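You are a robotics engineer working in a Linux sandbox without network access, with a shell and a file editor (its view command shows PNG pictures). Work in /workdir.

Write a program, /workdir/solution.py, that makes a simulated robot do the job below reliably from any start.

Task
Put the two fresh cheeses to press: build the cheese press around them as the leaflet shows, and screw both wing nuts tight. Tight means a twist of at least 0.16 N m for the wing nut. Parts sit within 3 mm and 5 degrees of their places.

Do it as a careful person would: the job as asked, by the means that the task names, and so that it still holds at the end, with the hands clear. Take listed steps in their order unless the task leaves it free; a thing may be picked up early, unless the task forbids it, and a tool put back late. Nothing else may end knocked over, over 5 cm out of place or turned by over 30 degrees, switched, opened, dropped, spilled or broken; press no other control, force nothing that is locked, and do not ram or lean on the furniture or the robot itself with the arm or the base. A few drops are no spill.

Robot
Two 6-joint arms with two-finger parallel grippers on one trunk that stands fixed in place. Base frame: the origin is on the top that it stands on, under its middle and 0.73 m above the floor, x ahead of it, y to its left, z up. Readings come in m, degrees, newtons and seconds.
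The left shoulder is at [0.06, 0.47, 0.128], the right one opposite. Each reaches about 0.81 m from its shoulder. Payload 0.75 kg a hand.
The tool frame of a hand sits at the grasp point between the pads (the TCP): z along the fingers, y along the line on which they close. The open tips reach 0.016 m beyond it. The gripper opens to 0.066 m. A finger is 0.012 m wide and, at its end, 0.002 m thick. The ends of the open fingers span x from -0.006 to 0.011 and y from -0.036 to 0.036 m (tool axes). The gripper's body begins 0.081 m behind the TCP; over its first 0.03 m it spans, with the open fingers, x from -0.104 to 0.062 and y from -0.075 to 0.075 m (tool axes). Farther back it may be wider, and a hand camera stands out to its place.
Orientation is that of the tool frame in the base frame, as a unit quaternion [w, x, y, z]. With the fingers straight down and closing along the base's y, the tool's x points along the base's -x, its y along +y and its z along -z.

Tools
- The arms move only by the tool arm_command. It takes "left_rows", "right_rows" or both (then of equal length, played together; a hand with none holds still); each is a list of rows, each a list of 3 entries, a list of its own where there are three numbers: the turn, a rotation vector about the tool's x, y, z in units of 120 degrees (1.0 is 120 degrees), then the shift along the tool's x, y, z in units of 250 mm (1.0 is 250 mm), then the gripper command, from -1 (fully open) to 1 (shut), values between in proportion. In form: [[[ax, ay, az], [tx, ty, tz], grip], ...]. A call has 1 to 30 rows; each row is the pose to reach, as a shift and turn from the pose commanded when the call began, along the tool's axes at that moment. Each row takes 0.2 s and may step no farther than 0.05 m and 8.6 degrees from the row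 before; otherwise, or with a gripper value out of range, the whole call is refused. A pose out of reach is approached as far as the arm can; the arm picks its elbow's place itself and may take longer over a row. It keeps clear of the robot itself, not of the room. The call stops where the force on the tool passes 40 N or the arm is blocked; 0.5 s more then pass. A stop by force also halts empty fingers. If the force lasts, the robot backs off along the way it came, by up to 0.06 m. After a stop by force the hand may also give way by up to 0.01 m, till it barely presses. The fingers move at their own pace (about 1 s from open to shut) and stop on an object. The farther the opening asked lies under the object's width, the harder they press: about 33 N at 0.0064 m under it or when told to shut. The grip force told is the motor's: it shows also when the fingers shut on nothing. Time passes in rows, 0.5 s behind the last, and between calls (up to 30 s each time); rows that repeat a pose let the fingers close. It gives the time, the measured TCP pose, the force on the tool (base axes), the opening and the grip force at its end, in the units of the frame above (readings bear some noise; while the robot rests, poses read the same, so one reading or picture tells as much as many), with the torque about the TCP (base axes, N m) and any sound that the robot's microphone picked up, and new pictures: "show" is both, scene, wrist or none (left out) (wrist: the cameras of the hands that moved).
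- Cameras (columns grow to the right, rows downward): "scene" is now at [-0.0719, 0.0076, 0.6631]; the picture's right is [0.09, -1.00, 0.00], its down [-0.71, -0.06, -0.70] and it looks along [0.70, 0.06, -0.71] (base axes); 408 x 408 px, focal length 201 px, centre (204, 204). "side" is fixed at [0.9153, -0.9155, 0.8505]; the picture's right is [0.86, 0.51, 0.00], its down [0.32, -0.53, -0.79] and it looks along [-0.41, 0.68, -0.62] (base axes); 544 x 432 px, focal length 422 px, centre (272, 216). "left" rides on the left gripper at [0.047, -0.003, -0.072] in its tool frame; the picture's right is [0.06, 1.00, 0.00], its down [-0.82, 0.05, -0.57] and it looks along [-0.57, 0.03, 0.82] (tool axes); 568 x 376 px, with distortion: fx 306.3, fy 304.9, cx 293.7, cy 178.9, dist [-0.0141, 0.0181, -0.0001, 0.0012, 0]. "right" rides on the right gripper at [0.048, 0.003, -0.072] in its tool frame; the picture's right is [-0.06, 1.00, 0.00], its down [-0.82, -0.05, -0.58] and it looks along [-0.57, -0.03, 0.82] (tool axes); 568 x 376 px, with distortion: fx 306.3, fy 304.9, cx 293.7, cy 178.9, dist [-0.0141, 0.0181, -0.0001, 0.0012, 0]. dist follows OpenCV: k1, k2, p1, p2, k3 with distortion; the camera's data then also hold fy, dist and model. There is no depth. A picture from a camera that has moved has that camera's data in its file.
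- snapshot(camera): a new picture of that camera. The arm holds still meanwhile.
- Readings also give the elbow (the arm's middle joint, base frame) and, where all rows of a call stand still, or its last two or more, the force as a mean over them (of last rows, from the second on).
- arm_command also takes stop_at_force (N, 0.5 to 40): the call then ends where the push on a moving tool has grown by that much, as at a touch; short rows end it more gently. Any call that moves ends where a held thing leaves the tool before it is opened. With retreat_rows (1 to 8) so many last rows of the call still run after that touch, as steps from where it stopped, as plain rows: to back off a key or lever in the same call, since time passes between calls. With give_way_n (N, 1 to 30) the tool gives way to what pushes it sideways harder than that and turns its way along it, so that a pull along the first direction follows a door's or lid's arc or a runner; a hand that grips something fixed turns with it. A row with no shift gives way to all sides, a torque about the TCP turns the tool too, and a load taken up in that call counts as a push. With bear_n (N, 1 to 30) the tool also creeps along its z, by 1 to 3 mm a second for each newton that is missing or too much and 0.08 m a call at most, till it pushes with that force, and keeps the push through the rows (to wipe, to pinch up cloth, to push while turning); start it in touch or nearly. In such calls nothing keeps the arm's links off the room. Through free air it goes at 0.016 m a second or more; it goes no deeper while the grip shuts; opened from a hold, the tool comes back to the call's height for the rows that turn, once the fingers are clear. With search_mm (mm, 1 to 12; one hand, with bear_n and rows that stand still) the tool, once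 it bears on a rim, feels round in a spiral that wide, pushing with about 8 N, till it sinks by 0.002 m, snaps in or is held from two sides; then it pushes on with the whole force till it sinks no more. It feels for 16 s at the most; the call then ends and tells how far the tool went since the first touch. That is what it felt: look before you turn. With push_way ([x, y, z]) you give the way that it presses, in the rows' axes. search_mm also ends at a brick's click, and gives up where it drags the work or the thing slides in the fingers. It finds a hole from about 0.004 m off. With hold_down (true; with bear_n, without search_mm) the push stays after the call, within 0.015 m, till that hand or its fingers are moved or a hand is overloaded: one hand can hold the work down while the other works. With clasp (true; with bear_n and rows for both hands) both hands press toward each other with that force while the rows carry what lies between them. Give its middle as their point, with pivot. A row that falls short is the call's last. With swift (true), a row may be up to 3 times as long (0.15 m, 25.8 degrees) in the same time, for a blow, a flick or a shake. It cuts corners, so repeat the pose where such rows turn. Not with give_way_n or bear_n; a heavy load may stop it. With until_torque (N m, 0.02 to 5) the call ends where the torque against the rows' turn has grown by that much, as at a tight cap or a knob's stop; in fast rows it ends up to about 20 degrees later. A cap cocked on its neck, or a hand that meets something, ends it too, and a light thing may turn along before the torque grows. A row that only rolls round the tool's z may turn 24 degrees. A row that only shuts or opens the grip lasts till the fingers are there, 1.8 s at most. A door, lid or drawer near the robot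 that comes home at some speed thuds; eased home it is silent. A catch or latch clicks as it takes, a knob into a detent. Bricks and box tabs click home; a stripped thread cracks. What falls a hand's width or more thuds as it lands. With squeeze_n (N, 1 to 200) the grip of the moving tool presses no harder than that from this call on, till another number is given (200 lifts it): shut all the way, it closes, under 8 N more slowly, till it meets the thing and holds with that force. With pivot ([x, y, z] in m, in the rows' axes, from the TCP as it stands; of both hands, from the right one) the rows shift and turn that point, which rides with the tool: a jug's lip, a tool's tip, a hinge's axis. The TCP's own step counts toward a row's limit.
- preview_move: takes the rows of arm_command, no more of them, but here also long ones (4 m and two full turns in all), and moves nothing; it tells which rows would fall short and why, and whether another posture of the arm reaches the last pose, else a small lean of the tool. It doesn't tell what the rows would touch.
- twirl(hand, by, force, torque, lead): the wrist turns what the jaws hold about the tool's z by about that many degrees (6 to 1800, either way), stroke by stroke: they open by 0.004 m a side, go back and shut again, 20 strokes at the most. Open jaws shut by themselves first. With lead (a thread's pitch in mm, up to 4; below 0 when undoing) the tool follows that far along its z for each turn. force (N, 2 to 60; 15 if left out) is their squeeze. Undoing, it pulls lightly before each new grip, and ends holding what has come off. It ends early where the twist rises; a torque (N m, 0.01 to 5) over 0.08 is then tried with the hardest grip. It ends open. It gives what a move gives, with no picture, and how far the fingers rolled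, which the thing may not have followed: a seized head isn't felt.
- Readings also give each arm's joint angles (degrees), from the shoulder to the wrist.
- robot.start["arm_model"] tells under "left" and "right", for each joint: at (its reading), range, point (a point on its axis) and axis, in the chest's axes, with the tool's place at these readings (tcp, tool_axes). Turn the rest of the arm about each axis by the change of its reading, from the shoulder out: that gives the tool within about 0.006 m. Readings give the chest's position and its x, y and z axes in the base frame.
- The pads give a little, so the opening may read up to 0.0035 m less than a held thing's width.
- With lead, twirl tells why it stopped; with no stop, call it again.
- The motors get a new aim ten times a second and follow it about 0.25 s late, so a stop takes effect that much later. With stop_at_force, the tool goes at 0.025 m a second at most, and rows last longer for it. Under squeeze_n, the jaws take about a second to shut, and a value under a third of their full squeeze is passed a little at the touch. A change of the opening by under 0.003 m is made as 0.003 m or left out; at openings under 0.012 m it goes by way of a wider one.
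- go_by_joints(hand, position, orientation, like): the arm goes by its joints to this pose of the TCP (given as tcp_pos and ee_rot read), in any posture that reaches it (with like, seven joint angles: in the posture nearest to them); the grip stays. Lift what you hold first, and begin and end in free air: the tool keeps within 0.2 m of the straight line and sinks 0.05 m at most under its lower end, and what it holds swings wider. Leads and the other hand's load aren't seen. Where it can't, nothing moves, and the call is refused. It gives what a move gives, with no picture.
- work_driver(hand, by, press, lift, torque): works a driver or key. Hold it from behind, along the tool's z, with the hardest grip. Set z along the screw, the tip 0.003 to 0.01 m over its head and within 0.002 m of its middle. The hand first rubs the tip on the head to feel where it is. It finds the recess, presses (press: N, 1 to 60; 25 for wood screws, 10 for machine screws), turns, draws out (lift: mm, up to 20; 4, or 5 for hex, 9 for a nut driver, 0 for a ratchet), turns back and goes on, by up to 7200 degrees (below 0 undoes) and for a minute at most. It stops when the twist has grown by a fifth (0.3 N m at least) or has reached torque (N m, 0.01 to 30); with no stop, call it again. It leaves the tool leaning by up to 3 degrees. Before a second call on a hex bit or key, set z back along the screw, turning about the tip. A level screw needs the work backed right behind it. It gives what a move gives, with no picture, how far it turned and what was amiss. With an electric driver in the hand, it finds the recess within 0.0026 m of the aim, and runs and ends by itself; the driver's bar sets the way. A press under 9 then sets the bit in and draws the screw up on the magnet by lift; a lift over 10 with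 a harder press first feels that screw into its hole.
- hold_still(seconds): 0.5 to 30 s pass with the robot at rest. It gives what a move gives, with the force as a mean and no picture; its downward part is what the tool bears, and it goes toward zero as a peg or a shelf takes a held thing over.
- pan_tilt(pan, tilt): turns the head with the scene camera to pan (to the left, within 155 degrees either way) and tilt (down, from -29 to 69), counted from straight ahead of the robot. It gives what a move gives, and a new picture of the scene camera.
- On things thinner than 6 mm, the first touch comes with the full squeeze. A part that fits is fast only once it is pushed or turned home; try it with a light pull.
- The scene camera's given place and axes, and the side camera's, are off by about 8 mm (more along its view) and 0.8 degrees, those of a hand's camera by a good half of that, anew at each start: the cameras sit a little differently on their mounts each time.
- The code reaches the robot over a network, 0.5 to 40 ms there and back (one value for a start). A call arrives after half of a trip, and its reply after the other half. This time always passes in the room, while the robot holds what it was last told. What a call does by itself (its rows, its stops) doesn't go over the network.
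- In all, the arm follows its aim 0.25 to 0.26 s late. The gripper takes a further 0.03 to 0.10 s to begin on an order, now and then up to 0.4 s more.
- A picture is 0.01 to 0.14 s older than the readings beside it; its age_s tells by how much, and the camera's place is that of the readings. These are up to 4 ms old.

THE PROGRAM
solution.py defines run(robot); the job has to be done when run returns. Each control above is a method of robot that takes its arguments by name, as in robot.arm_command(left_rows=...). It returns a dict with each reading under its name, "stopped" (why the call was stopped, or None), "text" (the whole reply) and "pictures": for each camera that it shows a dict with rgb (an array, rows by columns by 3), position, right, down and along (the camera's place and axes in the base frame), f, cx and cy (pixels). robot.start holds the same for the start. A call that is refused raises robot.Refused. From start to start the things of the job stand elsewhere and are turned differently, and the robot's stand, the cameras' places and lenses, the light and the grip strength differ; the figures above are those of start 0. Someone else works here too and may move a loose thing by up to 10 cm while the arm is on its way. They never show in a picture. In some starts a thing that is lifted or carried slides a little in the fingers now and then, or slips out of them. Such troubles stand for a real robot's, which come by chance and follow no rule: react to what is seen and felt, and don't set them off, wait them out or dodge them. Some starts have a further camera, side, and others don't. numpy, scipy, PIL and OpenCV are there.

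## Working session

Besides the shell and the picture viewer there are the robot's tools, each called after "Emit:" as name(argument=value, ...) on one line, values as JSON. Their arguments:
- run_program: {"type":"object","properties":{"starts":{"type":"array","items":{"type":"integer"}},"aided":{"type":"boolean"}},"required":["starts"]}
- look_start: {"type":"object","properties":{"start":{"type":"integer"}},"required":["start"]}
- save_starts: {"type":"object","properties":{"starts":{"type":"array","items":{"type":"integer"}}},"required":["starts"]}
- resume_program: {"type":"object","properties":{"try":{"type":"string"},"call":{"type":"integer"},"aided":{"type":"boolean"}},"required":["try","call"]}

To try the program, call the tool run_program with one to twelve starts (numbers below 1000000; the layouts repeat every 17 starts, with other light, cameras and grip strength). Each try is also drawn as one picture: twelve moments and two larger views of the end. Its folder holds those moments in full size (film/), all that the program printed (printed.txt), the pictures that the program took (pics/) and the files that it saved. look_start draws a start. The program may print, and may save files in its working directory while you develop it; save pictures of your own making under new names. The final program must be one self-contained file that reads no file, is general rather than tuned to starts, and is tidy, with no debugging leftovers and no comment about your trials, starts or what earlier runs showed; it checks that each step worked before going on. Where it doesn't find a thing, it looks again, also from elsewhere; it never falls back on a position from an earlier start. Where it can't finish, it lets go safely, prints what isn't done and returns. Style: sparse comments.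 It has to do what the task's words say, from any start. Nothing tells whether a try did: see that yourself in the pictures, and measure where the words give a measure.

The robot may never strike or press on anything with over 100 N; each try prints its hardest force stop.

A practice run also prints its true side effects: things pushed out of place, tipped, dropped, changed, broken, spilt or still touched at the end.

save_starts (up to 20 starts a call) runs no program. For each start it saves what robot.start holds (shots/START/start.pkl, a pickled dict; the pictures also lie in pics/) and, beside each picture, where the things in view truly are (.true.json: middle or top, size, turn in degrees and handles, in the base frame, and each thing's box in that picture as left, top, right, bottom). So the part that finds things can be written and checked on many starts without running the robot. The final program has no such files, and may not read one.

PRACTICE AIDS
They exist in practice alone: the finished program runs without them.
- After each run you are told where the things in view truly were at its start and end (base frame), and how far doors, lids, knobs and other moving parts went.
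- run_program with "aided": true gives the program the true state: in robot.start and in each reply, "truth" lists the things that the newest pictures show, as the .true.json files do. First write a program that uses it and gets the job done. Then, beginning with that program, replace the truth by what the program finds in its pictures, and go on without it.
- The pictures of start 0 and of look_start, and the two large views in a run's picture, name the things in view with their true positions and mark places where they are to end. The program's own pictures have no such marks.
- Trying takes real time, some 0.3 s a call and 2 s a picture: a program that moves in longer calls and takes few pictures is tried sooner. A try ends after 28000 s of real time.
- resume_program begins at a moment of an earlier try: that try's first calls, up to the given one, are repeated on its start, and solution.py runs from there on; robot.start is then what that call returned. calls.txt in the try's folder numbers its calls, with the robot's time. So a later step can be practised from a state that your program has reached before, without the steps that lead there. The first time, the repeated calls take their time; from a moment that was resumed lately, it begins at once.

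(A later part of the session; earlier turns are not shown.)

Emit:
run_program(starts=[155,156,157,158,159,160,161,162,163,164,167,169], aided=true)

```text
start 155: the program ran to its end; ended at 1649 s after 718 calls; force stops 0; side effects: none; picture: runs/059_start155/film.png
truly, at the start (base frame, m): cheese press base middle [0.438, -0.075, 0.08], turned 152.0 degrees; whey pan middle [0.38, -0.461, 0.019], turned 37.0 degrees; press bar middle [0.467, -0.271, 0.019], turned -173.0 degrees; cheese hoop middle [0.636, 0.146, 0.03], turned -47.0 degrees; fresh cheese middle [0.458, 0.164, 0.025], turned -54.0 degrees; cheese follower middle [0.404, 0.264, 0.028], turned 169.0 degrees; press spring middle [0.591, -0.482, 0.01], turned -175.0 degrees; spring collar middle [0.569, -0.377, 0.015], turned 95.0 degrees; cheese hoop middle [0.603, 0.256, 0.034], turned -129.0 degrees; fresh cheese middle [0.483, 0.289, 0.025], turned 161.0 degrees; cheese follower middle [0.426, 0.367, 0.028], turned 107.0 degrees; press spring middle [0.521, -0.432, 0.025], turned 95.0 degrees; spring collar middle [0.517, -0.382, 0.015], turned 95.0 degrees; wing nut middle [0.564, -0.326, 0.021], turned 95.0 degrees; wing nut middle [0.377, -0.333, 0.018], turned -47.0 degrees; leaflet middle [0.169, -0.1, 0.133], turned 92.0 degrees
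truly, at the end (base frame, m): cheese press base middle [0.356, -0.015, 0.08], turned 88.0 degrees; whey pan middle [0.356, -0.015, 0.027], turned -92.0 degrees; press bar middle [0.356, -0.015, 0.101], turned -92.0 degrees; cheese hoop middle [0.354, -0.055, 0.046], turned -119.0 degrees; fresh cheese middle [0.355, -0.057, 0.041], turned -119.0 degrees; cheese follower middle [0.354, -0.055, 0.074], turned -77.0 degrees; press spring middle [0.351, -0.118, 0.125], turned -63.0 degrees; spring collar middle [0.352, -0.116, 0.145], turned 111.0 degrees; cheese hoop middle [0.358, 0.024, 0.046], turned -113.0 degrees; fresh cheese middle [0.358, 0.023, 0.041], turned -153.0 degrees; cheese follower middle [0.358, 0.025, 0.074], turned -129.0 degrees; press spring middle [0.361, 0.087, 0.125], turned 0.0 degrees; spring collar middle [0.36, 0.086, 0.145], turned 40.0 degrees; wing nut middle [0.352, -0.117, 0.162], turned 140.0 degrees; wing nut middle [0.361, 0.087, 0.162], turned -173.0 degrees; press bar board middle [0.446, -0.347, 0.009], turned 95.0 degrees

start 156: the program ran to its end; ended at 1682 s after 723 calls; force stops 0; side effects: none; picture: runs/059_start156/film.png
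truly, at the start (base frame, m): cheese press base middle [0.469, 0.004, 0.08], turned 172.0 degrees; whey pan middle [0.387, -0.334, 0.019], turned 144.0 degrees; press bar middle [0.562, -0.151, 0.019], turned -2.0 degrees; cheese hoop middle [0.623, 0.3, 0.034], turned 90.0 degrees; fresh cheese middle [0.598, 0.177, 0.015], turned -7.0 degrees; cheese follower middle [0.448, 0.249, 0.028], turned -34.0 degrees; press spring middle [0.518, -0.383, 0.015], turned 43.0 degrees; spring collar middle [0.591, -0.361, 0.015], turned -179.0 degrees; cheese hoop middle [0.359, 0.461, 0.029], turned -168.0 degrees; fresh cheese middle [0.617, 0.411, 0.025], turned 16.0 degrees; cheese follower middle [0.401, 0.368, 0.028], turned -175.0 degrees; press spring middle [0.567, -0.318, 0.025], turned -125.0 degrees; spring collar middle [0.634, -0.353, 0.015], turned 89.0 degrees; wing nut middle [0.648, -0.237, 0.021], turned 91.0 degrees; wing nut middle [0.516, -0.219, 0.018], turned 2.0 degrees; leaflet middle [0.201, 0.048, 0.133], turned 93.0 degrees
truly, at the end (base frame, m): cheese press base middle [0.389, 0.025, 0.08], turned 88.0 degrees; whey pan middle [0.39, 0.025, 0.027], turned 88.0 degrees; press bar middle [0.389, 0.024, 0.101], turned 88.0 degrees; cheese hoop middle [0.388, -0.014, 0.046], turned 104.0 degrees; fresh cheese middle [0.388, -0.013, 0.041], turned -70.0 degrees; cheese follower middle [0.388, -0.014, 0.074], turned -107.0 degrees; press spring middle [0.388, -0.076, 0.125], turned -84.0 degrees; spring collar middle [0.392, 0.126, 0.145], turned -169.0 degrees; cheese hoop middle [0.391, 0.064, 0.046], turned 61.0 degrees; fresh cheese middle [0.391, 0.064, 0.041], turned 5.0 degrees; cheese follower middle [0.391, 0.063, 0.074], turned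 -128.0 degrees; press spring middle [0.392, 0.124, 0.125], turned -6.0 degrees; spring collar middle [0.386, -0.078, 0.145], turned 131.0 degrees; wing nut middle [0.386, -0.077, 0.162], turned 110.0 degrees; wing nut middle [0.393, 0.127, 0.162], turned 122.0 degrees; cheese hoop board middle [0.525, 0.35, 0.005], turned 90.0 degrees

start 157: the program ran to its end; ended at 1590 s after 696 calls; force stops 0; side effects: none; picture: runs/059_start157/film.png
truly, at the start (base frame, m): cheese press base middle [0.431, -0.056, 0.08], turned 114.0 degrees; whey pan middle [0.451, -0.408, 0.019], turned -173.0 degrees; press bar middle [0.49, -0.277, 0.019], turned -173.0 degrees; cheese hoop middle [0.641, 0.121, 0.032], turned -159.0 degrees; fresh cheese middle [0.548, 0.187, 0.025], turned -144.0 degrees; cheese follower middle [0.427, 0.2, 0.028], turned 90.0 degrees; press spring middle [0.63, -0.431, 0.025], turned 97.0 degrees; spring collar middle [0.624, -0.381, 0.015], turned 97.0 degrees; cheese hoop middle [0.68, 0.357, 0.03], turned 114.0 degrees; fresh cheese middle [0.533, 0.365, 0.025], turned -134.0 degrees; cheese follower middle [0.474, 0.276, 0.028], turned 154.0 degrees; press spring middle [0.53, -0.496, 0.009], turned 10.0 degrees; spring collar middle [0.573, -0.387, 0.015], turned 97.0 degrees; wing nut middle [0.592, -0.482, 0.008], turned 58.0 degrees; wing nut middle [0.566, -0.336, 0.021], turned 97.0 degrees; leaflet middle [0.183, 0.002, 0.133], turned 97.0 degrees
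truly, at the end (base frame, m): cheese press base middle [0.382, -0.025, 0.08], turned 92.0 degrees; whey pan middle [0.382, -0.025, 0.027], turned 92.0 degrees; press bar middle [0.383, -0.025, 0.101], turned -88.0 degrees; cheese hoop middle [0.384, -0.064, 0.046], turned 95.0 degrees; fresh cheese middle [0.384, -0.065, 0.041], turned 152.0 degrees; cheese follower middle [0.385, -0.064, 0.074], turned 176.0 degrees; press spring middle [0.38, 0.078, 0.125], turned 122.0 degrees; spring collar middle [0.387, -0.127, 0.145], turned 93.0 degrees; cheese hoop middle [0.381, 0.015, 0.046], turned 119.0 degrees; fresh cheese middle [0.381, 0.015, 0.041], turned -131.0 degrees; cheese follower middle [0.382, 0.014, 0.074], turned -174.0 degrees; press spring middle [0.387, -0.129, 0.125], turned 16.0 degrees; spring collar middle [0.379, 0.077, 0.145], turned 98.0 degrees; wing nut middle [0.386, -0.127, 0.162], turned 146.0 degrees; wing nut middle [0.378, 0.077, 0.162], turned 126.0 degrees; press bar board middle [0.5, -0.356, 0.009], turned 97.0 degrees

start 158: the program did not end by itself; ended at 1079 s after 364 calls; force stops 0; side effects: cp spring on the floor; picture: runs/059_start158/film.png
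truly, at the start (base frame, m): cheese press base middle [0.476, -0.056, 0.08], turned -26.0 degrees; whey pan middle [0.436, -0.448, 0.019], turned 91.0 degrees; press bar middle [0.479, -0.261, 0.019], turned -179.0 degrees; cheese hoop middle [0.386, 0.373, 0.03], turned 68.0 degrees; fresh cheese middle [0.588, 0.167, 0.025], turned -66.0 degrees; cheese follower middle [0.426, 0.193, 0.028], turned 86.0 degrees; press spring middle [0.532, -0.463, 0.025], turned 102.0 degrees; spring collar middle [0.554, -0.383, 0.015], turned 94.0 degrees; cheese hoop middle [0.653, 0.335, 0.034], turned 31.0 degrees; fresh cheese middle [0.506, 0.292, 0.025], turned -173.0 degrees; cheese follower middle [0.432, 0.293, 0.028], turned 86.0 degrees; press spring middle [0.664, -0.438, 0.025], turned 99.0 degrees; spring collar middle [0.51, -0.39, 0.015], turned 103.0 degrees; wing nut middle [0.637, -0.369, 0.018], turned 120.0 degrees; wing nut middle [0.495, -0.205, 0.008], turned -164.0 degrees; leaflet middle [0.188, 0.027, 0.133], turned 82.0 degrees
truly, at the end (base frame, m): cheese press base middle [0.38, -0.028, 0.08], turned -95.0 degrees; whey pan middle [0.38, -0.028, 0.027], turned 85.0 degrees; press bar middle [0.379, -0.028, 0.101], turned -95.0 degrees; cheese hoop middle [0.376, -0.067, 0.046], turned -137.0 degrees; fresh cheese middle [0.377, -0.066, 0.041], turned -132.0 degrees; cheese follower middle [0.376, -0.066, 0.074], turned -39.0 degrees; press spring middle [0.388, 0.073, 0.125], turned 54.0 degrees; spring collar middle [0.554, -0.383, 0.015], turned 94.0 degrees; cheese hoop middle [0.384, 0.012, 0.046], turned 41.0 degrees; fresh cheese middle [0.382, 0.013, 0.041], turned 90.0 degrees; cheese follower middle [0.384, 0.013, 0.074], turned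 -29.0 degrees; press spring middle [1.167, -1.03, -0.715], turned -9.0 degrees; spring collar middle [0.51, -0.39, 0.015], turned 103.0 degrees; wing nut middle [0.636, -0.367, 0.018], turned 120.0 degrees; wing nut middle [0.495, -0.205, 0.008], turned -164.0 degrees; press bar board middle [0.525, -0.35, 0.009], turned 90.0 degrees

start 159: the program ran to its end; ended at 2372 s after 912 calls; force stops 0; side effects: none; picture: runs/059_start159/film.png
truly, at the start (base frame, m): cheese press base middle [0.451, 0.059, 0.08], turned 99.0 degrees; whey pan middle [0.45, -0.35, 0.019], turned 53.0 degrees; press bar middle [0.525, -0.17, 0.019], turned -180.0 degrees; cheese hoop middle [0.681, 0.281, 0.034], turned -40.0 degrees; fresh cheese middle [0.517, 0.265, 0.025], turned -107.0 degrees; cheese follower middle [0.419, 0.286, 0.028], turned -156.0 degrees; press spring middle [0.584, -0.383, 0.015], turned -51.0 degrees; spring collar middle [0.667, -0.305, 0.015], turned 170.0 degrees; cheese hoop middle [0.516, 0.468, 0.034], turned 132.0 degrees; fresh cheese middle [0.462, 0.382, 0.025], turned -86.0 degrees; cheese follower middle [0.373, 0.407, 0.025], turned -104.0 degrees; press spring middle [0.657, -0.348, 0.025], turned -36.0 degrees; spring collar middle [0.569, -0.279, 0.015], turned -21.0 degrees; wing nut middle [0.645, -0.238, 0.021], turned 90.0 degrees; wing nut middle [0.473, -0.112, 0.008], turned -145.0 degrees; leaflet middle [0.203, -0.022, 0.133], turned 91.0 degrees
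truly, at the end (base frame, m): cheese press base middle [0.391, 0.027, 0.08], turned 89.0 degrees; whey pan middle [0.391, 0.027, 0.027], turned -91.0 degrees; press bar middle [0.39, 0.027, 0.101], turned -91.0 degrees; cheese hoop middle [0.39, -0.013, 0.046], turned -149.0 degrees; fresh cheese middle [0.39, -0.013, 0.041], turned -54.0 degrees; cheese follower middle [0.39, -0.013, 0.074], turned -169.0 degrees; press spring middle [0.391, -0.074, 0.125], turned -41.0 degrees; spring collar middle [0.39, -0.074, 0.145], turned -178.0 degrees; cheese hoop middle [0.391, 0.067, 0.046], turned -79.0 degrees; fresh cheese middle [0.39, 0.067, 0.041], turned 7.0 degrees; cheese follower middle [0.392, 0.066, 0.074], turned 0.0 degrees; press spring middle [0.391, 0.128, 0.125], turned -1.0 degrees; spring collar middle [0.392, 0.13, 0.145], turned 91.0 degrees; wing nut middle [0.392, 0.129, 0.162], turned 142.0 degrees; wing nut middle [0.289, -0.43, 0.007], turned -90.0 degrees; cheese hoop board middle [0.535, 0.355, 0.005], turned 90.0 degrees

start 160: the program ran to its end; ended at 1744 s after 752 calls; force stops 0; side effects: none; picture: runs/059_start160/film.png
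truly, at the start (base frame, m): cheese press base middle [0.429, 0.048, 0.08], turned 91.0 degrees; whey pan middle [0.47, -0.295, 0.019], turned -180.0 degrees; press bar middle [0.525, -0.17, 0.019], turned -180.0 degrees; cheese hoop middle [0.606, 0.275, 0.034], turned -162.0 degrees; fresh cheese middle [0.496, 0.247, 0.025], turned 63.0 degrees; cheese follower middle [0.42, 0.264, 0.028], turned 94.0 degrees; press spring middle [0.665, -0.367, 0.025], turned -144.0 degrees; spring collar middle [0.645, -0.29, 0.015], turned 90.0 degrees; cheese hoop middle [0.664, 0.468, 0.03], turned -175.0 degrees; fresh cheese middle [0.504, 0.424, 0.025], turned -20.0 degrees; cheese follower middle [0.369, 0.406, 0.028], turned -17.0 degrees; press spring middle [0.542, -0.4, 0.009], turned 178.0 degrees; spring collar middle [0.593, -0.29, 0.015], turned 90.0 degrees; wing nut middle [0.472, -0.375, 0.009], turned -156.0 degrees; wing nut middle [0.593, -0.238, 0.021], turned 90.0 degrees; leaflet middle [0.208, 0.105, 0.133], turned 81.0 degrees
truly, at the end (base frame, m): cheese press base middle [0.394, 0.033, 0.08], turned 84.0 degrees; whey pan middle [0.394, 0.033, 0.027], turned -96.0 degrees; press bar middle [0.394, 0.034, 0.101], turned -96.0 degrees; cheese hoop middle [0.391, -0.007, 0.046], turned -161.0 degrees; fresh cheese middle [0.391, -0.008, 0.041], turned 38.0 degrees; cheese follower middle [0.391, -0.008, 0.074], turned 95.0 degrees; press spring middle [0.383, -0.068, 0.125], turned -127.0 degrees; spring collar middle [0.383, -0.069, 0.145], turned 116.0 degrees; cheese hoop middle [0.399, 0.072, 0.046], turned -148.0 degrees; fresh cheese middle [0.399, 0.072, 0.041], turned 161.0 degrees; cheese follower middle [0.399, 0.071, 0.074], turned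 0.0 degrees; press spring middle [0.405, 0.133, 0.125], turned 143.0 degrees; spring collar middle [0.405, 0.134, 0.145], turned 70.0 degrees; wing nut middle [0.383, -0.068, 0.162], turned 58.0 degrees; wing nut middle [0.405, 0.135, 0.162], turned 16.0 degrees; cheese hoop board middle [0.512, 0.351, 0.005], turned 94.0 degrees

start 161: the program ran to its end; ended at 2032 s after 852 calls; force stops 0; side effects: none; picture: runs/059_start161/film.png
truly, at the start (base frame, m): cheese press base middle [0.453, 0.059, 0.08], turned 118.0 degrees; whey pan middle [0.47, -0.295, 0.019], turned -180.0 degrees; press bar middle [0.48, -0.158, 0.019], turned -4.0 degrees; cheese hoop middle [0.619, 0.276, 0.034], turned 125.0 degrees; fresh cheese middle [0.478, 0.331, 0.025], turned 74.0 degrees; cheese follower middle [0.483, 0.253, 0.028], turned 88.0 degrees; press spring middle [0.631, -0.384, 0.015], turned -94.0 degrees; spring collar middle [0.468, -0.369, 0.015], turned 55.0 degrees; cheese hoop middle [0.67, 0.41, 0.031], turned -91.0 degrees; fresh cheese middle [0.525, 0.42, 0.025], turned -172.0 degrees; cheese follower middle [0.423, 0.467, 0.028], turned -72.0 degrees; press spring middle [0.637, -0.205, 0.025], turned 166.0 degrees; spring collar middle [0.623, -0.289, 0.015], turned -171.0 degrees; wing nut middle [0.536, -0.384, 0.008], turned -71.0 degrees; wing nut middle [0.488, -0.214, 0.018], turned 16.0 degrees; leaflet middle [0.207, -0.081, 0.133], turned 87.0 degrees
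truly, at the end (base frame, m): cheese press base middle [0.403, 0.022, 0.08], turned 87.0 degrees; whey pan middle [0.402, 0.021, 0.027], turned -93.0 degrees; press bar middle [0.403, 0.021, 0.101], turned 87.0 degrees; cheese hoop middle [0.4, -0.019, 0.046], turned 131.0 degrees; fresh cheese middle [0.398, -0.018, 0.041], turned 130.0 degrees; cheese follower middle [0.401, -0.019, 0.074], turned 92.0 degrees; press spring middle [0.398, -0.079, 0.125], turned -3.0 degrees; spring collar middle [0.397, -0.08, 0.145], turned -147.0 degrees; cheese hoop middle [0.405, 0.06, 0.046], turned -62.0 degrees; fresh cheese middle [0.404, 0.059, 0.041], turned 33.0 degrees; cheese follower middle [0.406, 0.059, 0.074], turned -43.0 degrees; press spring middle [0.411, 0.122, 0.125], turned -171.0 degrees; spring collar middle [0.409, 0.123, 0.145], turned -96.0 degrees; wing nut middle [0.397, -0.08, 0.162], turned 67.0 degrees; wing nut middle [0.409, 0.123, 0.162], turned -174.0 degrees; cheese hoop board middle [0.503, 0.355, 0.005], turned 88.0 degrees

start 162: the program ran to its end; ended at 1620 s after 674 calls; force stops 0; side effects: none; picture: runs/059_start162/film.png
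truly, at the start (base frame, m): cheese press base middle [0.467, 0.076, 0.08], turned 79.0 degrees; whey pan middle [0.434, -0.349, 0.019], turned -90.0 degrees; press bar middle [0.53, -0.174, 0.019], turned -177.0 degrees; cheese hoop middle [0.54, 0.493, 0.03], turned -67.0 degrees; fresh cheese middle [0.499, 0.276, 0.025], turned -114.0 degrees; cheese follower middle [0.418, 0.346, 0.028], turned 31.0 degrees; press spring middle [0.64, -0.38, 0.015], turned -15.0 degrees; spring collar middle [0.655, -0.289, 0.015], turned 93.0 degrees; cheese hoop middle [0.654, 0.431, 0.034], turned 52.0 degrees; fresh cheese middle [0.669, 0.328, 0.025], turned 79.0 degrees; cheese follower middle [0.423, 0.453, 0.028], turned 136.0 degrees; press spring middle [0.596, -0.306, 0.025], turned -166.0 degrees; spring collar middle [0.517, -0.371, 0.015], turned -91.0 degrees; wing nut middle [0.613, -0.221, 0.018], turned 8.0 degrees; wing nut middle [0.459, -0.123, 0.008], turned -120.0 degrees; cheese hoop board middle [0.524, 0.354, 0.005], turned 90.0 degrees
truly, at the end (base frame, m): cheese press base middle [0.419, 0.007, 0.08], turned 93.0 degrees; whey pan middle [0.418, 0.007, 0.027], turned -87.0 degrees; press bar middle [0.419, 0.007, 0.101], turned -87.0 degrees; cheese hoop middle [0.415, 0.047, 0.046], turned -125.0 degrees; fresh cheese middle [0.421, -0.033, 0.041], turned 174.0 degrees; cheese follower middle [0.42, -0.032, 0.074], turned 80.0 degrees; press spring middle [0.425, -0.094, 0.125], turned -27.0 degrees; spring collar middle [0.414, 0.108, 0.145], turned 108.0 degrees; cheese hoop middle [0.42, -0.033, 0.046], turned -3.0 degrees; fresh cheese middle [0.415, 0.047, 0.041], turned 19.0 degrees; cheese follower middle [0.415, 0.048, 0.074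], turned 115.0 degrees; press spring middle [0.414, 0.108, 0.125], turned -138.0 degrees; spring collar middle [0.424, -0.095, 0.145], turned -123.0 degrees; wing nut middle [0.413, 0.109, 0.162], turned 178.0 degrees; wing nut middle [0.424, -0.095, 0.162], turned -169.0 degrees; cheese hoop board middle [0.524, 0.354, 0.005], turned 90.0 degrees

start 163: the program ran to its end; ended at 1586 s after 677 calls; force stops 0; side effects: none; picture: runs/059_start163/film.png
truly, at the start (base frame, m): cheese press base middle [0.49, -0.049, 0.08], turned -24.0 degrees; whey pan middle [0.381, -0.398, 0.019], turned 95.0 degrees; press bar middle [0.509, -0.275, 0.019], turned -177.0 degrees; cheese hoop middle [0.616, 0.389, 0.03], turned -2.0 degrees; fresh cheese middle [0.428, 0.114, 0.021], turned -122.0 degrees; cheese follower middle [0.51, 0.23, 0.028], turned 150.0 degrees; press spring middle [0.657, -0.459, 0.025], turned 91.0 degrees; spring collar middle [0.614, -0.477, 0.011], turned -126.0 degrees; cheese hoop middle [0.663, 0.21, 0.034], turned -55.0 degrees; fresh cheese middle [0.357, 0.329, 0.02], turned -99.0 degrees; cheese follower middle [0.483, 0.364, 0.028], turned 19.0 degrees; press spring middle [0.548, -0.47, 0.025], turned 86.0 degrees; spring collar middle [0.583, -0.417, 0.015], turned -67.0 degrees; wing nut middle [0.632, -0.337, 0.021], turned 93.0 degrees; wing nut middle [0.58, -0.339, 0.021], turned 93.0 degrees; cheese hoop board middle [0.527, 0.25, 0.005], turned 89.0 degrees
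truly, at the end (base frame, m): cheese press base middle [0.375, -0.056, 0.08], turned -91.0 degrees; whey pan middle [0.375, -0.055, 0.027], turned 89.0 degrees; press bar middle [0.376, -0.055, 0.101], turned -91.0 degrees; cheese hoop middle [0.376, -0.016, 0.046], turned -64.0 degrees; fresh cheese middle [0.376, -0.094, 0.041], turned -78.0 degrees; cheese follower middle [0.376, -0.095, 0.074], turned -158.0 degrees; press spring middle [0.374, -0.157, 0.125], turned 74.0 degrees; spring collar middle [0.374, -0.158, 0.145], turned -101.0 degrees; cheese hoop middle [0.375, -0.095, 0.046], turned -59.0 degrees; fresh cheese middle [0.377, -0.017, 0.041], turned -12.0 degrees; cheese follower middle [0.376, -0.017, 0.074], turned 128.0 degrees; press spring middle [0.378, 0.045, 0.125], turned -156.0 degrees; spring collar middle [0.377, 0.046, 0.145], turned -99.0 degrees; wing nut middle [0.374, -0.158, 0.162], turned 95.0 degrees; wing nut middle [0.377, 0.046, 0.162], turned 142.0 degrees; press bar board middle [0.512, -0.355, 0.009], turned 93.0 degrees

start 164: the program ran to its end; ended at 1550 s after 640 calls; force stops 0; side effects: none; picture: runs/059_start164/film.png
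truly, at the start (base frame, m): cheese press base middle [0.494, -0.031, 0.08], turned 174.0 degrees; whey pan middle [0.47, -0.395, 0.019], turned 180.0 degrees; press bar middle [0.521, -0.238, 0.019], turned -17.0 degrees; cheese hoop middle [0.646, 0.196, 0.034], turned 128.0 degrees; fresh cheese middle [0.516, 0.207, 0.025], turned 136.0 degrees; cheese follower middle [0.44, 0.153, 0.028], turned 167.0 degrees; press spring middle [0.639, -0.314, 0.025], turned -145.0 degrees; spring collar middle [0.616, -0.484, 0.005], turned -43.0 degrees; cheese hoop middle [0.626, 0.35, 0.034], turned -5.0 degrees; fresh cheese middle [0.4, 0.35, 0.025], turned -180.0 degrees; cheese follower middle [0.356, 0.272, 0.024], turned -1.0 degrees; press spring middle [0.465, -0.495, 0.009], turned 0.0 degrees; spring collar middle [0.39, -0.316, 0.015], turned 119.0 degrees; wing nut middle [0.626, -0.397, 0.018], turned 135.0 degrees; wing nut middle [0.593, -0.338, 0.021], turned 90.0 degrees; leaflet middle [0.179, -0.071, 0.133], turned 90.0 degrees
truly, at the end (base frame, m): cheese press base middle [0.377, -0.031, 0.08], turned 95.0 degrees; whey pan middle [0.377, -0.032, 0.027], turned 95.0 degrees; press bar middle [0.377, -0.03, 0.101], turned 95.0 degrees; cheese hoop middle [0.381, -0.071, 0.046], turned 96.0 degrees; fresh cheese middle [0.38, -0.071, 0.041], turned 105.0 degrees; cheese follower middle [0.382, -0.072, 0.074], turned 140.0 degrees; press spring middle [0.369, 0.071, 0.125], turned -98.0 degrees; spring collar middle [0.386, -0.132, 0.145], turned -97.0 degrees; cheese hoop middle [0.374, 0.008, 0.046], turned 55.0 degrees; fresh cheese middle [0.375, 0.007, 0.041], turned -94.0 degrees; cheese follower middle [0.373, 0.007, 0.074], turned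 172.0 degrees; press spring middle [0.387, -0.134, 0.125], turned -130.0 degrees; spring collar middle [0.367, 0.07, 0.145], turned 101.0 degrees; wing nut middle [0.387, -0.133, 0.162], turned 45.0 degrees; wing nut middle [0.368, 0.071, 0.162], turned 116.0 degrees; press bar board middle [0.525, -0.35, 0.009], turned 90.0 degrees

start 167: the program ran to its end; ended at 1665 s after 697 calls; force stops 0; side effects: none; picture: runs/059_start167/film.png
truly, at the start (base frame, m): cheese press base middle [0.492, 0.06, 0.08], turned 27.0 degrees; whey pan middle [0.47, -0.295, 0.019], turned -180.0 degrees; press bar middle [0.445, -0.137, 0.019], turned 161.0 degrees; cheese hoop middle [0.62, 0.287, 0.034], turned 86.0 degrees; fresh cheese middle [0.517, 0.314, 0.025], turned -71.0 degrees; cheese follower middle [0.413, 0.332, 0.028], turned -108.0 degrees; press spring middle [0.645, -0.34, 0.025], turned 90.0 degrees; spring collar middle [0.528, -0.378, 0.011], turned -134.0 degrees; cheese hoop middle [0.679, 0.399, 0.034], turned -24.0 degrees; fresh cheese middle [0.507, 0.46, 0.025], turned -73.0 degrees; cheese follower middle [0.374, 0.426, 0.026], turned 116.0 degrees; press spring middle [0.603, -0.315, 0.025], turned -124.0 degrees; spring collar middle [0.416, -0.377, 0.011], turned 167.0 degrees; wing nut middle [0.593, -0.378, 0.009], turned -111.0 degrees; wing nut middle [0.597, -0.217, 0.018], turned -4.0 degrees; leaflet middle [0.192, 0.106, 0.133], turned 87.0 degrees
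truly, at the end (base frame, m): cheese press base middle [0.388, 0.057, 0.08], turned 79.0 degrees; whey pan middle [0.388, 0.057, 0.027], turned -101.0 degrees; press bar middle [0.387, 0.056, 0.101], turned 79.0 degrees; cheese hoop middle [0.381, 0.017, 0.046], turned 57.0 degrees; fresh cheese middle [0.38, 0.018, 0.041], turned -119.0 degrees; cheese follower middle [0.382, 0.016, 0.074], turned -96.0 degrees; press spring middle [0.368, -0.043, 0.125], turned 91.0 degrees; spring collar middle [0.408, 0.156, 0.145], turned 9.0 degrees; cheese hoop middle [0.397, 0.096, 0.046], turned -44.0 degrees; fresh cheese middle [0.397, 0.095, 0.041], turned -42.0 degrees; cheese follower middle [0.398, 0.096, 0.074], turned -136.0 degrees; press spring middle [0.408, 0.155, 0.125], turned -115.0 degrees; spring collar middle [0.368, -0.043, 0.145], turned -176.0 degrees; wing nut middle [0.368, -0.044, 0.162], turned -127.0 degrees; wing nut middle [0.407, 0.157, 0.162], turned -174.0 degrees; cheese hoop board middle [0.526, 0.344, 0.005], turned 86.0 degrees

start 169: the program ran to its end; ended at 2972 s after 1105 calls; force stops 0; side effects: none; picture: runs/059_start169/film.png
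truly, at the start (base frame, m): cheese press base middle [0.484, 0.079, 0.08], turned 5.0 degrees; whey pan middle [0.462, -0.39, 0.017], turned 108.0 degrees; press bar middle [0.525, -0.17, 0.019], turned -180.0 degrees; cheese hoop middle [0.62, 0.487, 0.03], turned -73.0 degrees; fresh cheese middle [0.501, 0.253, 0.025], turned -131.0 degrees; cheese follower middle [0.419, 0.329, 0.028], turned -154.0 degrees; press spring middle [0.599, -0.401, 0.01], turned -2.0 degrees; spring collar middle [0.645, -0.29, 0.015], turned 90.0 degrees; cheese hoop middle [0.59, 0.389, 0.034], turned -178.0 degrees; fresh cheese middle [0.502, 0.444, 0.025], turned 86.0 degrees; cheese follower middle [0.4, 0.455, 0.028], turned 98.0 degrees; press spring middle [0.582, -0.298, 0.025], turned -113.0 degrees; spring collar middle [0.655, -0.357, 0.015], turned -124.0 degrees; wing nut middle [0.667, -0.249, 0.017], turned 171.0 degrees; wing nut middle [0.533, -0.216, 0.018], turned 173.0 degrees; cheese hoop board middle [0.515, 0.349, 0.005], turned 87.0 degrees
truly, at the end (base frame, m): cheese press base middle [0.406, 0.034, 0.08], turned 81.0 degrees; whey pan middle [0.406, 0.035, 0.027], turned -99.0 degrees; press bar middle [0.405, 0.034, 0.101], turned -99.0 degrees; cheese hoop middle [0.412, 0.074, 0.046], turned -96.0 degrees; fresh cheese middle [0.398, -0.003, 0.041], turned -95.0 degrees; cheese follower middle [0.398, -0.004, 0.074], turned -57.0 degrees; press spring middle [0.388, -0.067, 0.125], turned -146.0 degrees; spring collar middle [0.422, 0.135, 0.145], turned 55.0 degrees; cheese hoop middle [0.399, -0.004, 0.046], turned 175.0 degrees; fresh cheese middle [0.412, 0.075, 0.041], turned -32.0 degrees; cheese follower middle [0.411, 0.075, 0.074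], turned -8.0 degrees; press spring middle [0.421, 0.133, 0.125], turned -140.0 degrees; spring collar middle [0.389, -0.066, 0.145], turned -68.0 degrees; wing nut middle [0.422, 0.135, 0.162], turned 120.0 degrees; wing nut middle [0.27, -0.426, 0.007], turned 72.0 degrees; cheese hoop board middle [0.515, 0.349, 0.005], turned 87.0 degrees
```

```bash
cd /workdir/runs; for d in 059_start*; do echo "$d: $(awk '/^== /{k=$3} /RECOVER/{$1="";printf "%s:%s; ", k,$0}' $d/notes.txt | cut -c1-700)"; done; tail -5 059_start158/printed.txt; tail -40 059_start158/notes.txt
```

```text
059_start155: 
059_start156: spring: the spring is not in its seat; collar: the collar cannot be put in as it is held; 
059_start157: 
059_start158: spring: stopped in row 6 (right hand): the held thing left the tool; the commanded pose is now the measured one; 
059_start159: press: a wing nut is not where it should be; wing: a wing nut is not where it should be; wing: a wing nut is not where it should be; 
059_start160: spring: the spring has moved; wing: the wing nut cannot be put in as it is held; 
059_start161: whey: stopped in row 5 (right hand): the held thing left the tool; the commanded pose is now the measured one; cheese: stopped in row 7 (left hand): the held thing left the tool; the commanded pose is now the measured one; cheese: stopped in row 6 (left hand): the held thing left the tool; the commanded pose is now the measured one; follower: a follower is not where it should be; collar: stopped in row 7 (right hand): the held thing left the tool; the commanded pose is now the measured one; wing: a place is out of reach; 
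059_start162: wing: a wing nut is not where it should be; 
059_start163: bar: the bar has moved; 
059_start164: 
059_start167: spring: the spring is not in its seat; collar: a collar is not where it should be; 
059_start169: cheese: a cheese is not where it should be; follower: stopped in row 8 (left hand): the held thing left the tool; the commanded pose is now the measured one; follower: a follower is not where it should be; follower: a follower is not where it should be; wing: stopped in row 7 (right hand): the held thing left the tool; the commanded pose is now the measured one; wing: a move was refused (row 8 steps farther than a row can; nothing moved); 
   candidate spring [ 738.  -333.2    8.6] 90.08 0.45 0.13 0.49
   candidate spring [ 762. -358.    9.] 90.14 0.37 0.21 0.44
   candidate spring [ 729.  -440.    16.1] 46.97 0.34 0.16 0.35
   candidate spring [ 730.8 -344.3   11. ] 92.54 0.29 0.17 0.31
   candidate spring [ 724.  -408.9   17.3] 51.14 0.37 0.07 0.36
   candidate spring [ 780.8 -490.5   11.9] 97.4 0.38 0.36 0.46
   candidate spring [ 781.7 -284.3    9.9] 90.1 0.34 0.13 0.38
   candidate spring [ 775.4 -451.8    7.4] 92.58 0.39 0.1 0.36
   candidate spring [ 734.8 -285.2    9.8] 90.0 0.19 0.29 0.28
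   candidate spring [ 730.7 -615.8    9.4] 90.12 0.23 0.13 0.27
   candidate spring [ 661.3 -672.4    9.8] 89.79 0.24 0.15 0.29
   candidate spring [ 716.6 -654.5   10. ] 90.36 0.24 0.08 0.27
   candidate spring [ 783.8 -492.    10.4] 90.05 0.23 0.22 0.29
   candidate spring [ 788.6 -438.6    8.5] 89.52 0.35 0.08 0.38
   candidate spring [ 731.6 -296.     9.2] 89.96 0.27 0.05 0.28
   candidate spring [373.6  64.5 119.5] 90.04 0.89 -0.0 0.89
   verify 0.18 0.22 [373.9  65.3 121.1]
   candidate spring [ 662.3 -672.9   10. ] 89.77 0.22 0.14 0.27
   candidate spring [ 716.9 -654.3   10.5] 90.21 0.24 0.07 0.26
   candidate spring [ 781.9 -490.5    9.7] 89.72 0.26 0.03 0.27
   candidate spring [749.1 599.   15.3] 0.01 0.07 0.16 0.11
   candidate spring [390.1  72.6 124. ] 0.98 0.58 0.51 -0.3
== 10 spring call 337
   candidate spring [ 789.9 -490.1    9.8] 90.1 0.56 0.49 0.71
   verify 0.47 0.54 [ 786.  -492.4   10.9]
   candidate spring [ 742.5 -332.2    7.5] 89.53 0.4 0.24 0.43
   candidate spring [ 739.5 -333.7    8.7] 89.6 0.4 0.1 0.43
   candidate spring [ 765.7 -515.2    9.2] 89.94 0.31 0.27 0.39
   candidate spring [ 736.9 -479.1   10.3] 90.23 0.39 0.22 0.46
   candidate spring [ 724.3 -412.4   16.8] 59.69 0.43 0.07 0.42
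   candidate spring [ 785.8 -486.    15.1] 57.57 0.36 0.27 0.41
   candidate spring [ 725.3 -622.6   12.7] 48.55 0.37 0.32 0.37
   candidate spring [ 726.6 -273.3   15.1] 44.26 0.32 0.15 0.32
   candidate spring [ 785.3 -340.3   15.9] 55.88 0.31 0.24 0.35
   candidate spring [ 778.  -451.6    9.6] 90.06 0.26 0.24 0.33
   candidate spring [ 664.6 -673.9    9.7] 90.2 0.31 0.3 0.4
   candidate spring [ 718.4 -653.5   10.1] 90.07 0.26 0.2 0.32
   candidate spring [ 720.3 -625.    16.5] 45.93 0.33 0.03 0.31
   candidate spring [ 775.7 -470.    14.6] 0.21 0.27 0.08 0.29
   candidate spring [ 731.6 -283.2    9.3] 90.03 0.26 0.04 0.27
```

```bash
cd /workdir/runs; cat 059_start158/printed.txt | tail; tail -3 059_start158/calls.txt | cut -c1-300; grep -n '^==' 059_start158/notes.txt | tail -5; awk '/^== 10 spring/{f=1} f' 059_start158/notes.txt | head -24; ls 059_start158; dmesg 2>/dev/null | tail -5; free -m
```

```text
362 1073.8 s arm_command
363 1076.2 s arm_command
364 1079.3 s arm_command
182:== 7 follower call 198
205:== 8 bar call 224
237:== 9 spring call 260
260:== 10 spring call 287
295:== 10 spring call 337
== 10 spring call 287
   inspect 0.84 1
   direct 0.86 right
   approach 0.97 [-0.  0.  0.  0.  0.  0.]
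   approach 0.91 [-0.1  0.1  0.  -0.   0.  -0. ]
   width 18.6
   ! 300 stopped in row 6 (right hand): the held thing left the tool; the commanded pose is now the measured one []
dev/lib.py", line 944, in send call 300
   RECOVER stopped in row 6 (right hand): the held thing left the tool; the commanded pose is now the measured one
   ! 301 None ['heard: thud, thud, thud']
   candidate spring [ 784.7 -494.3    9.7] 97.4 0.52 0.55 0.66
   candidate spring [ 736.8 -542.9    9.9] 90.03 0.58 0.6 0.77
   verify 0.18 0.4 [ 737.7 -540.    10. ]
   candidate spring [ 738.  -333.2    8.6] 90.08 0.45 0.13 0.49
   candidate spring [ 762. -358.    9.] 90.14 0.37 0.21 0.44
   candidate spring [ 729.  -440.    16.1] 46.97 0.34 0.16 0.35
   candidate spring [ 730.8 -344.3   11. ] 92.54 0.29 0.17 0.31
   candidate spring [ 724.  -408.9   17.3] 51.14 0.37 0.07 0.36
   candidate spring [ 780.8 -490.5   11.9] 97.4 0.38 0.36 0.46
   candidate spring [ 781.7 -284.3    9.9] 90.1 0.34 0.13 0.38
   candidate spring [ 775.4 -451.8    7.4] 92.58 0.39 0.1 0.36
   candidate spring [ 734.8 -285.2    9.8] 90.0 0.19 0.29 0.28
   candidate spring [ 730.7 -615.8    9.4] 90.12 0.23 0.13 0.27
   candidate spring [ 661.3 -672.4    9.8] 89.79 0.24 0.15 0.29
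calls.txt
film
film.png
notes.txt
pics
printed.txt
solution.py
state_0_2.pkl
state_0_20.pkl
state_10_287.pkl
state_10_337.pkl
state_1_41.pkl
state_2_73.pkl
state_3_97.pkl
state_4_121.pkl
state_5_147.pkl
state_6_172.pkl
state_7_198.pkl
state_8_224.pkl
state_9_260.pkl
trouble_300.pkl
               total        used        free      shared  buff/cache   available
Mem:            3984         372        3221          13         635        3612
Swap:              0           0           0
```

```bash
cd /workdir/runs; for n in 159 169; do echo "#### $n"; awk '/^== 14 /{f=1} f' 059_start$n/notes.txt | grep -v candidate | cut -c1-170 | head -75; done
```

```text
#### 159
== 14 wing nut call 557
   inspect 0.53 1
   direct inf False
   staged 4.79 right [ 480.  -336.    16.8]
   approach 0.54 [0.  0.1 0.1 0.2 0.2 0. ]
   approach 0.52 [-0.   0.1  0.2  0.2  0.3  0. ]
   width 39.9
   hold 0.61 1
   picked [ 0.1 -0.2 -0.8  0.6  0.3 -0.2]
   hold 0.57 1
   set down 0.61 [ 288.  -480.     7.1] [-0.2 -0.8  0.7 -0.4 -4.1  0.4]
   took 71s cpu 11s
== 14 wing nut call 574
   inspect 0.39 1
lib.py", line 1624, in inspect call 576
   RECOVER a wing nut is not where it should be
   verify 0.78 0.76 [ 286.9 -480.6    7.8]
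== 14 wing nut call 587
   inspect 0.61 1
   direct inf False
   staged 4.41 right [ 288.  -336.     7.2]
   approach 0.64 [ 0.1 -0.3  0.1 -0.1 -0.3  0.1]
   approach 0.63 [ 0.2 -0.3  0.2 -0.2 -0.6  0.2]
   width 39.9
   hold 0.54 1
   picked [ 0.  -0.1 -0.   0.2  2.1  0.8]
   hold 0.60 1
   set down 0.66 [ 480.  -240.    16.7] [ 0.9  1.1  1.5 -0.3 -0.4  0.6]
   took 58s cpu 7s
== 14 wing nut call 603
   inspect 0.63 1
   direct inf False
   staged 4.23 right [ 432.  -240.    16.8]
   approach 0.51 [ 0.6 -0.  -0.3  0.4  0.1  0.2]
   approach 0.49 [ 0.8 -0.1 -0.4  0.4  0.1  0.3]
   width 39.9
   hold 0.60 1
   picked [ 0.3 -0.1 -0.1 -0.9 -2.1  1.1]
   hold 0.49 1
   set down 0.56 [ 283.7 -424.8   10.1] [-1.3 -0.7 -0.6  3.6  1.7  0.3]
   took 60s cpu 7s
== 14 wing nut call 621
   inspect 0.61 1
   direct inf False
   staged 5.25 right [ 480.  -288.    16.9]
   approach 0.48 [-0.  -0.  -0.1  0.1  0.  -0.1]
   approach 0.57 [-0.  -0.  -0.   0.   0.  -0.1]
   width 39.9
   hold 0.55 1
   picked [-0.2 -0.1  0.8  1.3 -1.  -0.6]
   hold 0.56 1
   set down 0.69 [ 288.  -432.     7.4] [ 1.  -0.8  0.7 -0.3  0.9 -0.3]
   took 59s cpu 9s
== 14 wing nut call 639
   inspect 0.60 1
   direct inf False
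   staged 4.69 right [ 288.  -480.     7.2]
   approach 0.59 [ 0.3 -0.2 -0.   0.1 -0.  -0.1]
   approach 0.61 [ 0.3 -0.2  0.1  0.   0.  -0.1]
   width 39.9
   hold 0.52 1
   picked [ 0.6 -0.2 -0.6  0.1 -0.5 -0.2]
   hold 0.56 1
   set down 0.60 [ 288.2 -431.2   10.4] [-0.3 -0.8 -1.5  0.9  0.1 -0.1]
   took 50s cpu 6s
== 14 wing nut call 656
      shifted wing nut [83.5 84.4 95.2] [-0.1 -1.   0.7  7.6  0.3  0.2]
   inspect 0.68 1
   direct inf False
   staged 6.13 right [ 240.  -480.     8.3]
      shifted wing nut [61.  60.1 71.6] [ 0.4  0.7 -0.8 -3.7 -1.5 -2.3]
   approach 0.54 [ 0.2  0.8 -1.  -3.9 -1.6 -2.4]
      shifted wing nut [54.4 57.9 68. ] [-1.1  0.6 -1.1 -2.2  1.6  2.2]
   approach 0.53 [-1.2  1.6 -2.4 -6.1  0.5  0.1]
   width 10.6
#### 169
== 14 wing nut call 724
   inspect 0.67 1
   direct inf False
   staged 3.94 right [ 480.  -240.    16.9]
   approach 0.68 [-0. -0.  0.  0.  0.  0.]
   approach 0.68 [-0. -0.  0.  0.  0.  0.]
   width 39.8
   hold 0.63 1
   picked [-0.1 -0.1  0.2 -0.2  0.9  0.4]
   hold 0.64 1
   set down 0.64 [ 432.  -192.    16.7] [-0.2  0.3  0.9  0.3  0.2 -0.1]
   took 59s cpu 9s
== 14 wing nut call 740
   inspect 0.66 1
   direct inf False
   staged 4.12 right [ 480.  -240.    16.9]
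   approach 0.66 [-0.1  0.   0.1  0.1 -0.  -0. ]
   approach 0.65 [-0.1  0.   0.1  0.1 -0.   0. ]
   width 39.8
   hold 0.69 1
   picked [ 0.9 -0.1 -0.1  0.  -0.3  0.3]
   hold 0.63 1
   set down 0.69 [ 279.3 -432.1   10. ] [-0.9 -0.4 -1.4  0.   2.3  0.2]
   took 44s cpu 6s
== 14 wing nut call 755
   inspect 0.58 1
   direct inf False
   staged 3.97 right [ 432.  -192.    16.8]
   approach 0.72 [-0. -0.  0. -0. -0.  0.]
   approach 0.66 [-0.  0.  0. -0. -0.  0.]
   width 39.8
   hold 0.62 1
   picked [-0.  -0.1  0.2 -0.1  1.1  0.4]
   hold 0.64 1
   set down 0.62 [ 432.  -192.    16.8] [-0.2  0.1  0.7  0.5 -0.1 -0.1]
   took 50s cpu 8s
== 14 wing nut call 770
   inspect 0.66 1
   direct inf False
   staged 4.35 right [ 288.  -432.     7.2]
   approach 0.61 [-0.  -0.1  0.   0.  -0.   0. ]
   approach 0.64 [-0.1 -0.1  0.1  0.   0.   0. ]
   width 39.8
   hold 0.69 1
   picked [ 0.6 -0.1 -0.2 -0.  -0.4  0.8]
   hold 0.65 1
   set down 0.65 [ 288.  -480.     7.2] [-1.6  0.4  0.4  0.9  0.4  0.2]
   took 53s cpu 9s
== 14 wing nut call 786
   inspect 0.70 1
   direct inf False
   staged 4.44 right [ 288.  -480.     7.3]
   approach 0.63 [-0.  -0.   0.1 -0.   0.   0. ]
   approach 0.64 [-0.1 -0.   0.1  0.   0.   0. ]
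   width 39.8
      shifted wing nut [71.8 77.1 72.1] [ 0.4 -0.2  0.   0.5  0.6 -0.2]
   hold 0.56 1
   picked [ 0.4 -0.2  0.1 -0.5 -1.6 -0.1]
   hold 0.55 1
   set down 0.64 [ 287.6 -431.    10.3] [-0.1 -2.1 -1.7  0.3 -0.2 -0.4]
   took 49s cpu 7s
== 14 wing nut call 802
   inspect 0.63 1
   direct inf False
   staged 4.28 right [ 432.  -192.    16.8]
   approach 0.65 [-0.1  0.1 -0.1  0.4 -0.6 -0.4]
   approach 0.61 [-0.1  0.1 -0.2  0.3 -0.9 -0.5]
   width 39.8
   hold 0.62 1
   picked [-0.  -0.1  0.5  0.5 -0.5  0.1]
   hold 0.68 1
   set down 0.62 [ 432.  -192.    16.8] [ 1.1 -0.1  0.5  0.5  0.5  0.2]
   took 60s cpu 10s
== 14 wing nut call 818
   inspect 0.68 1
```

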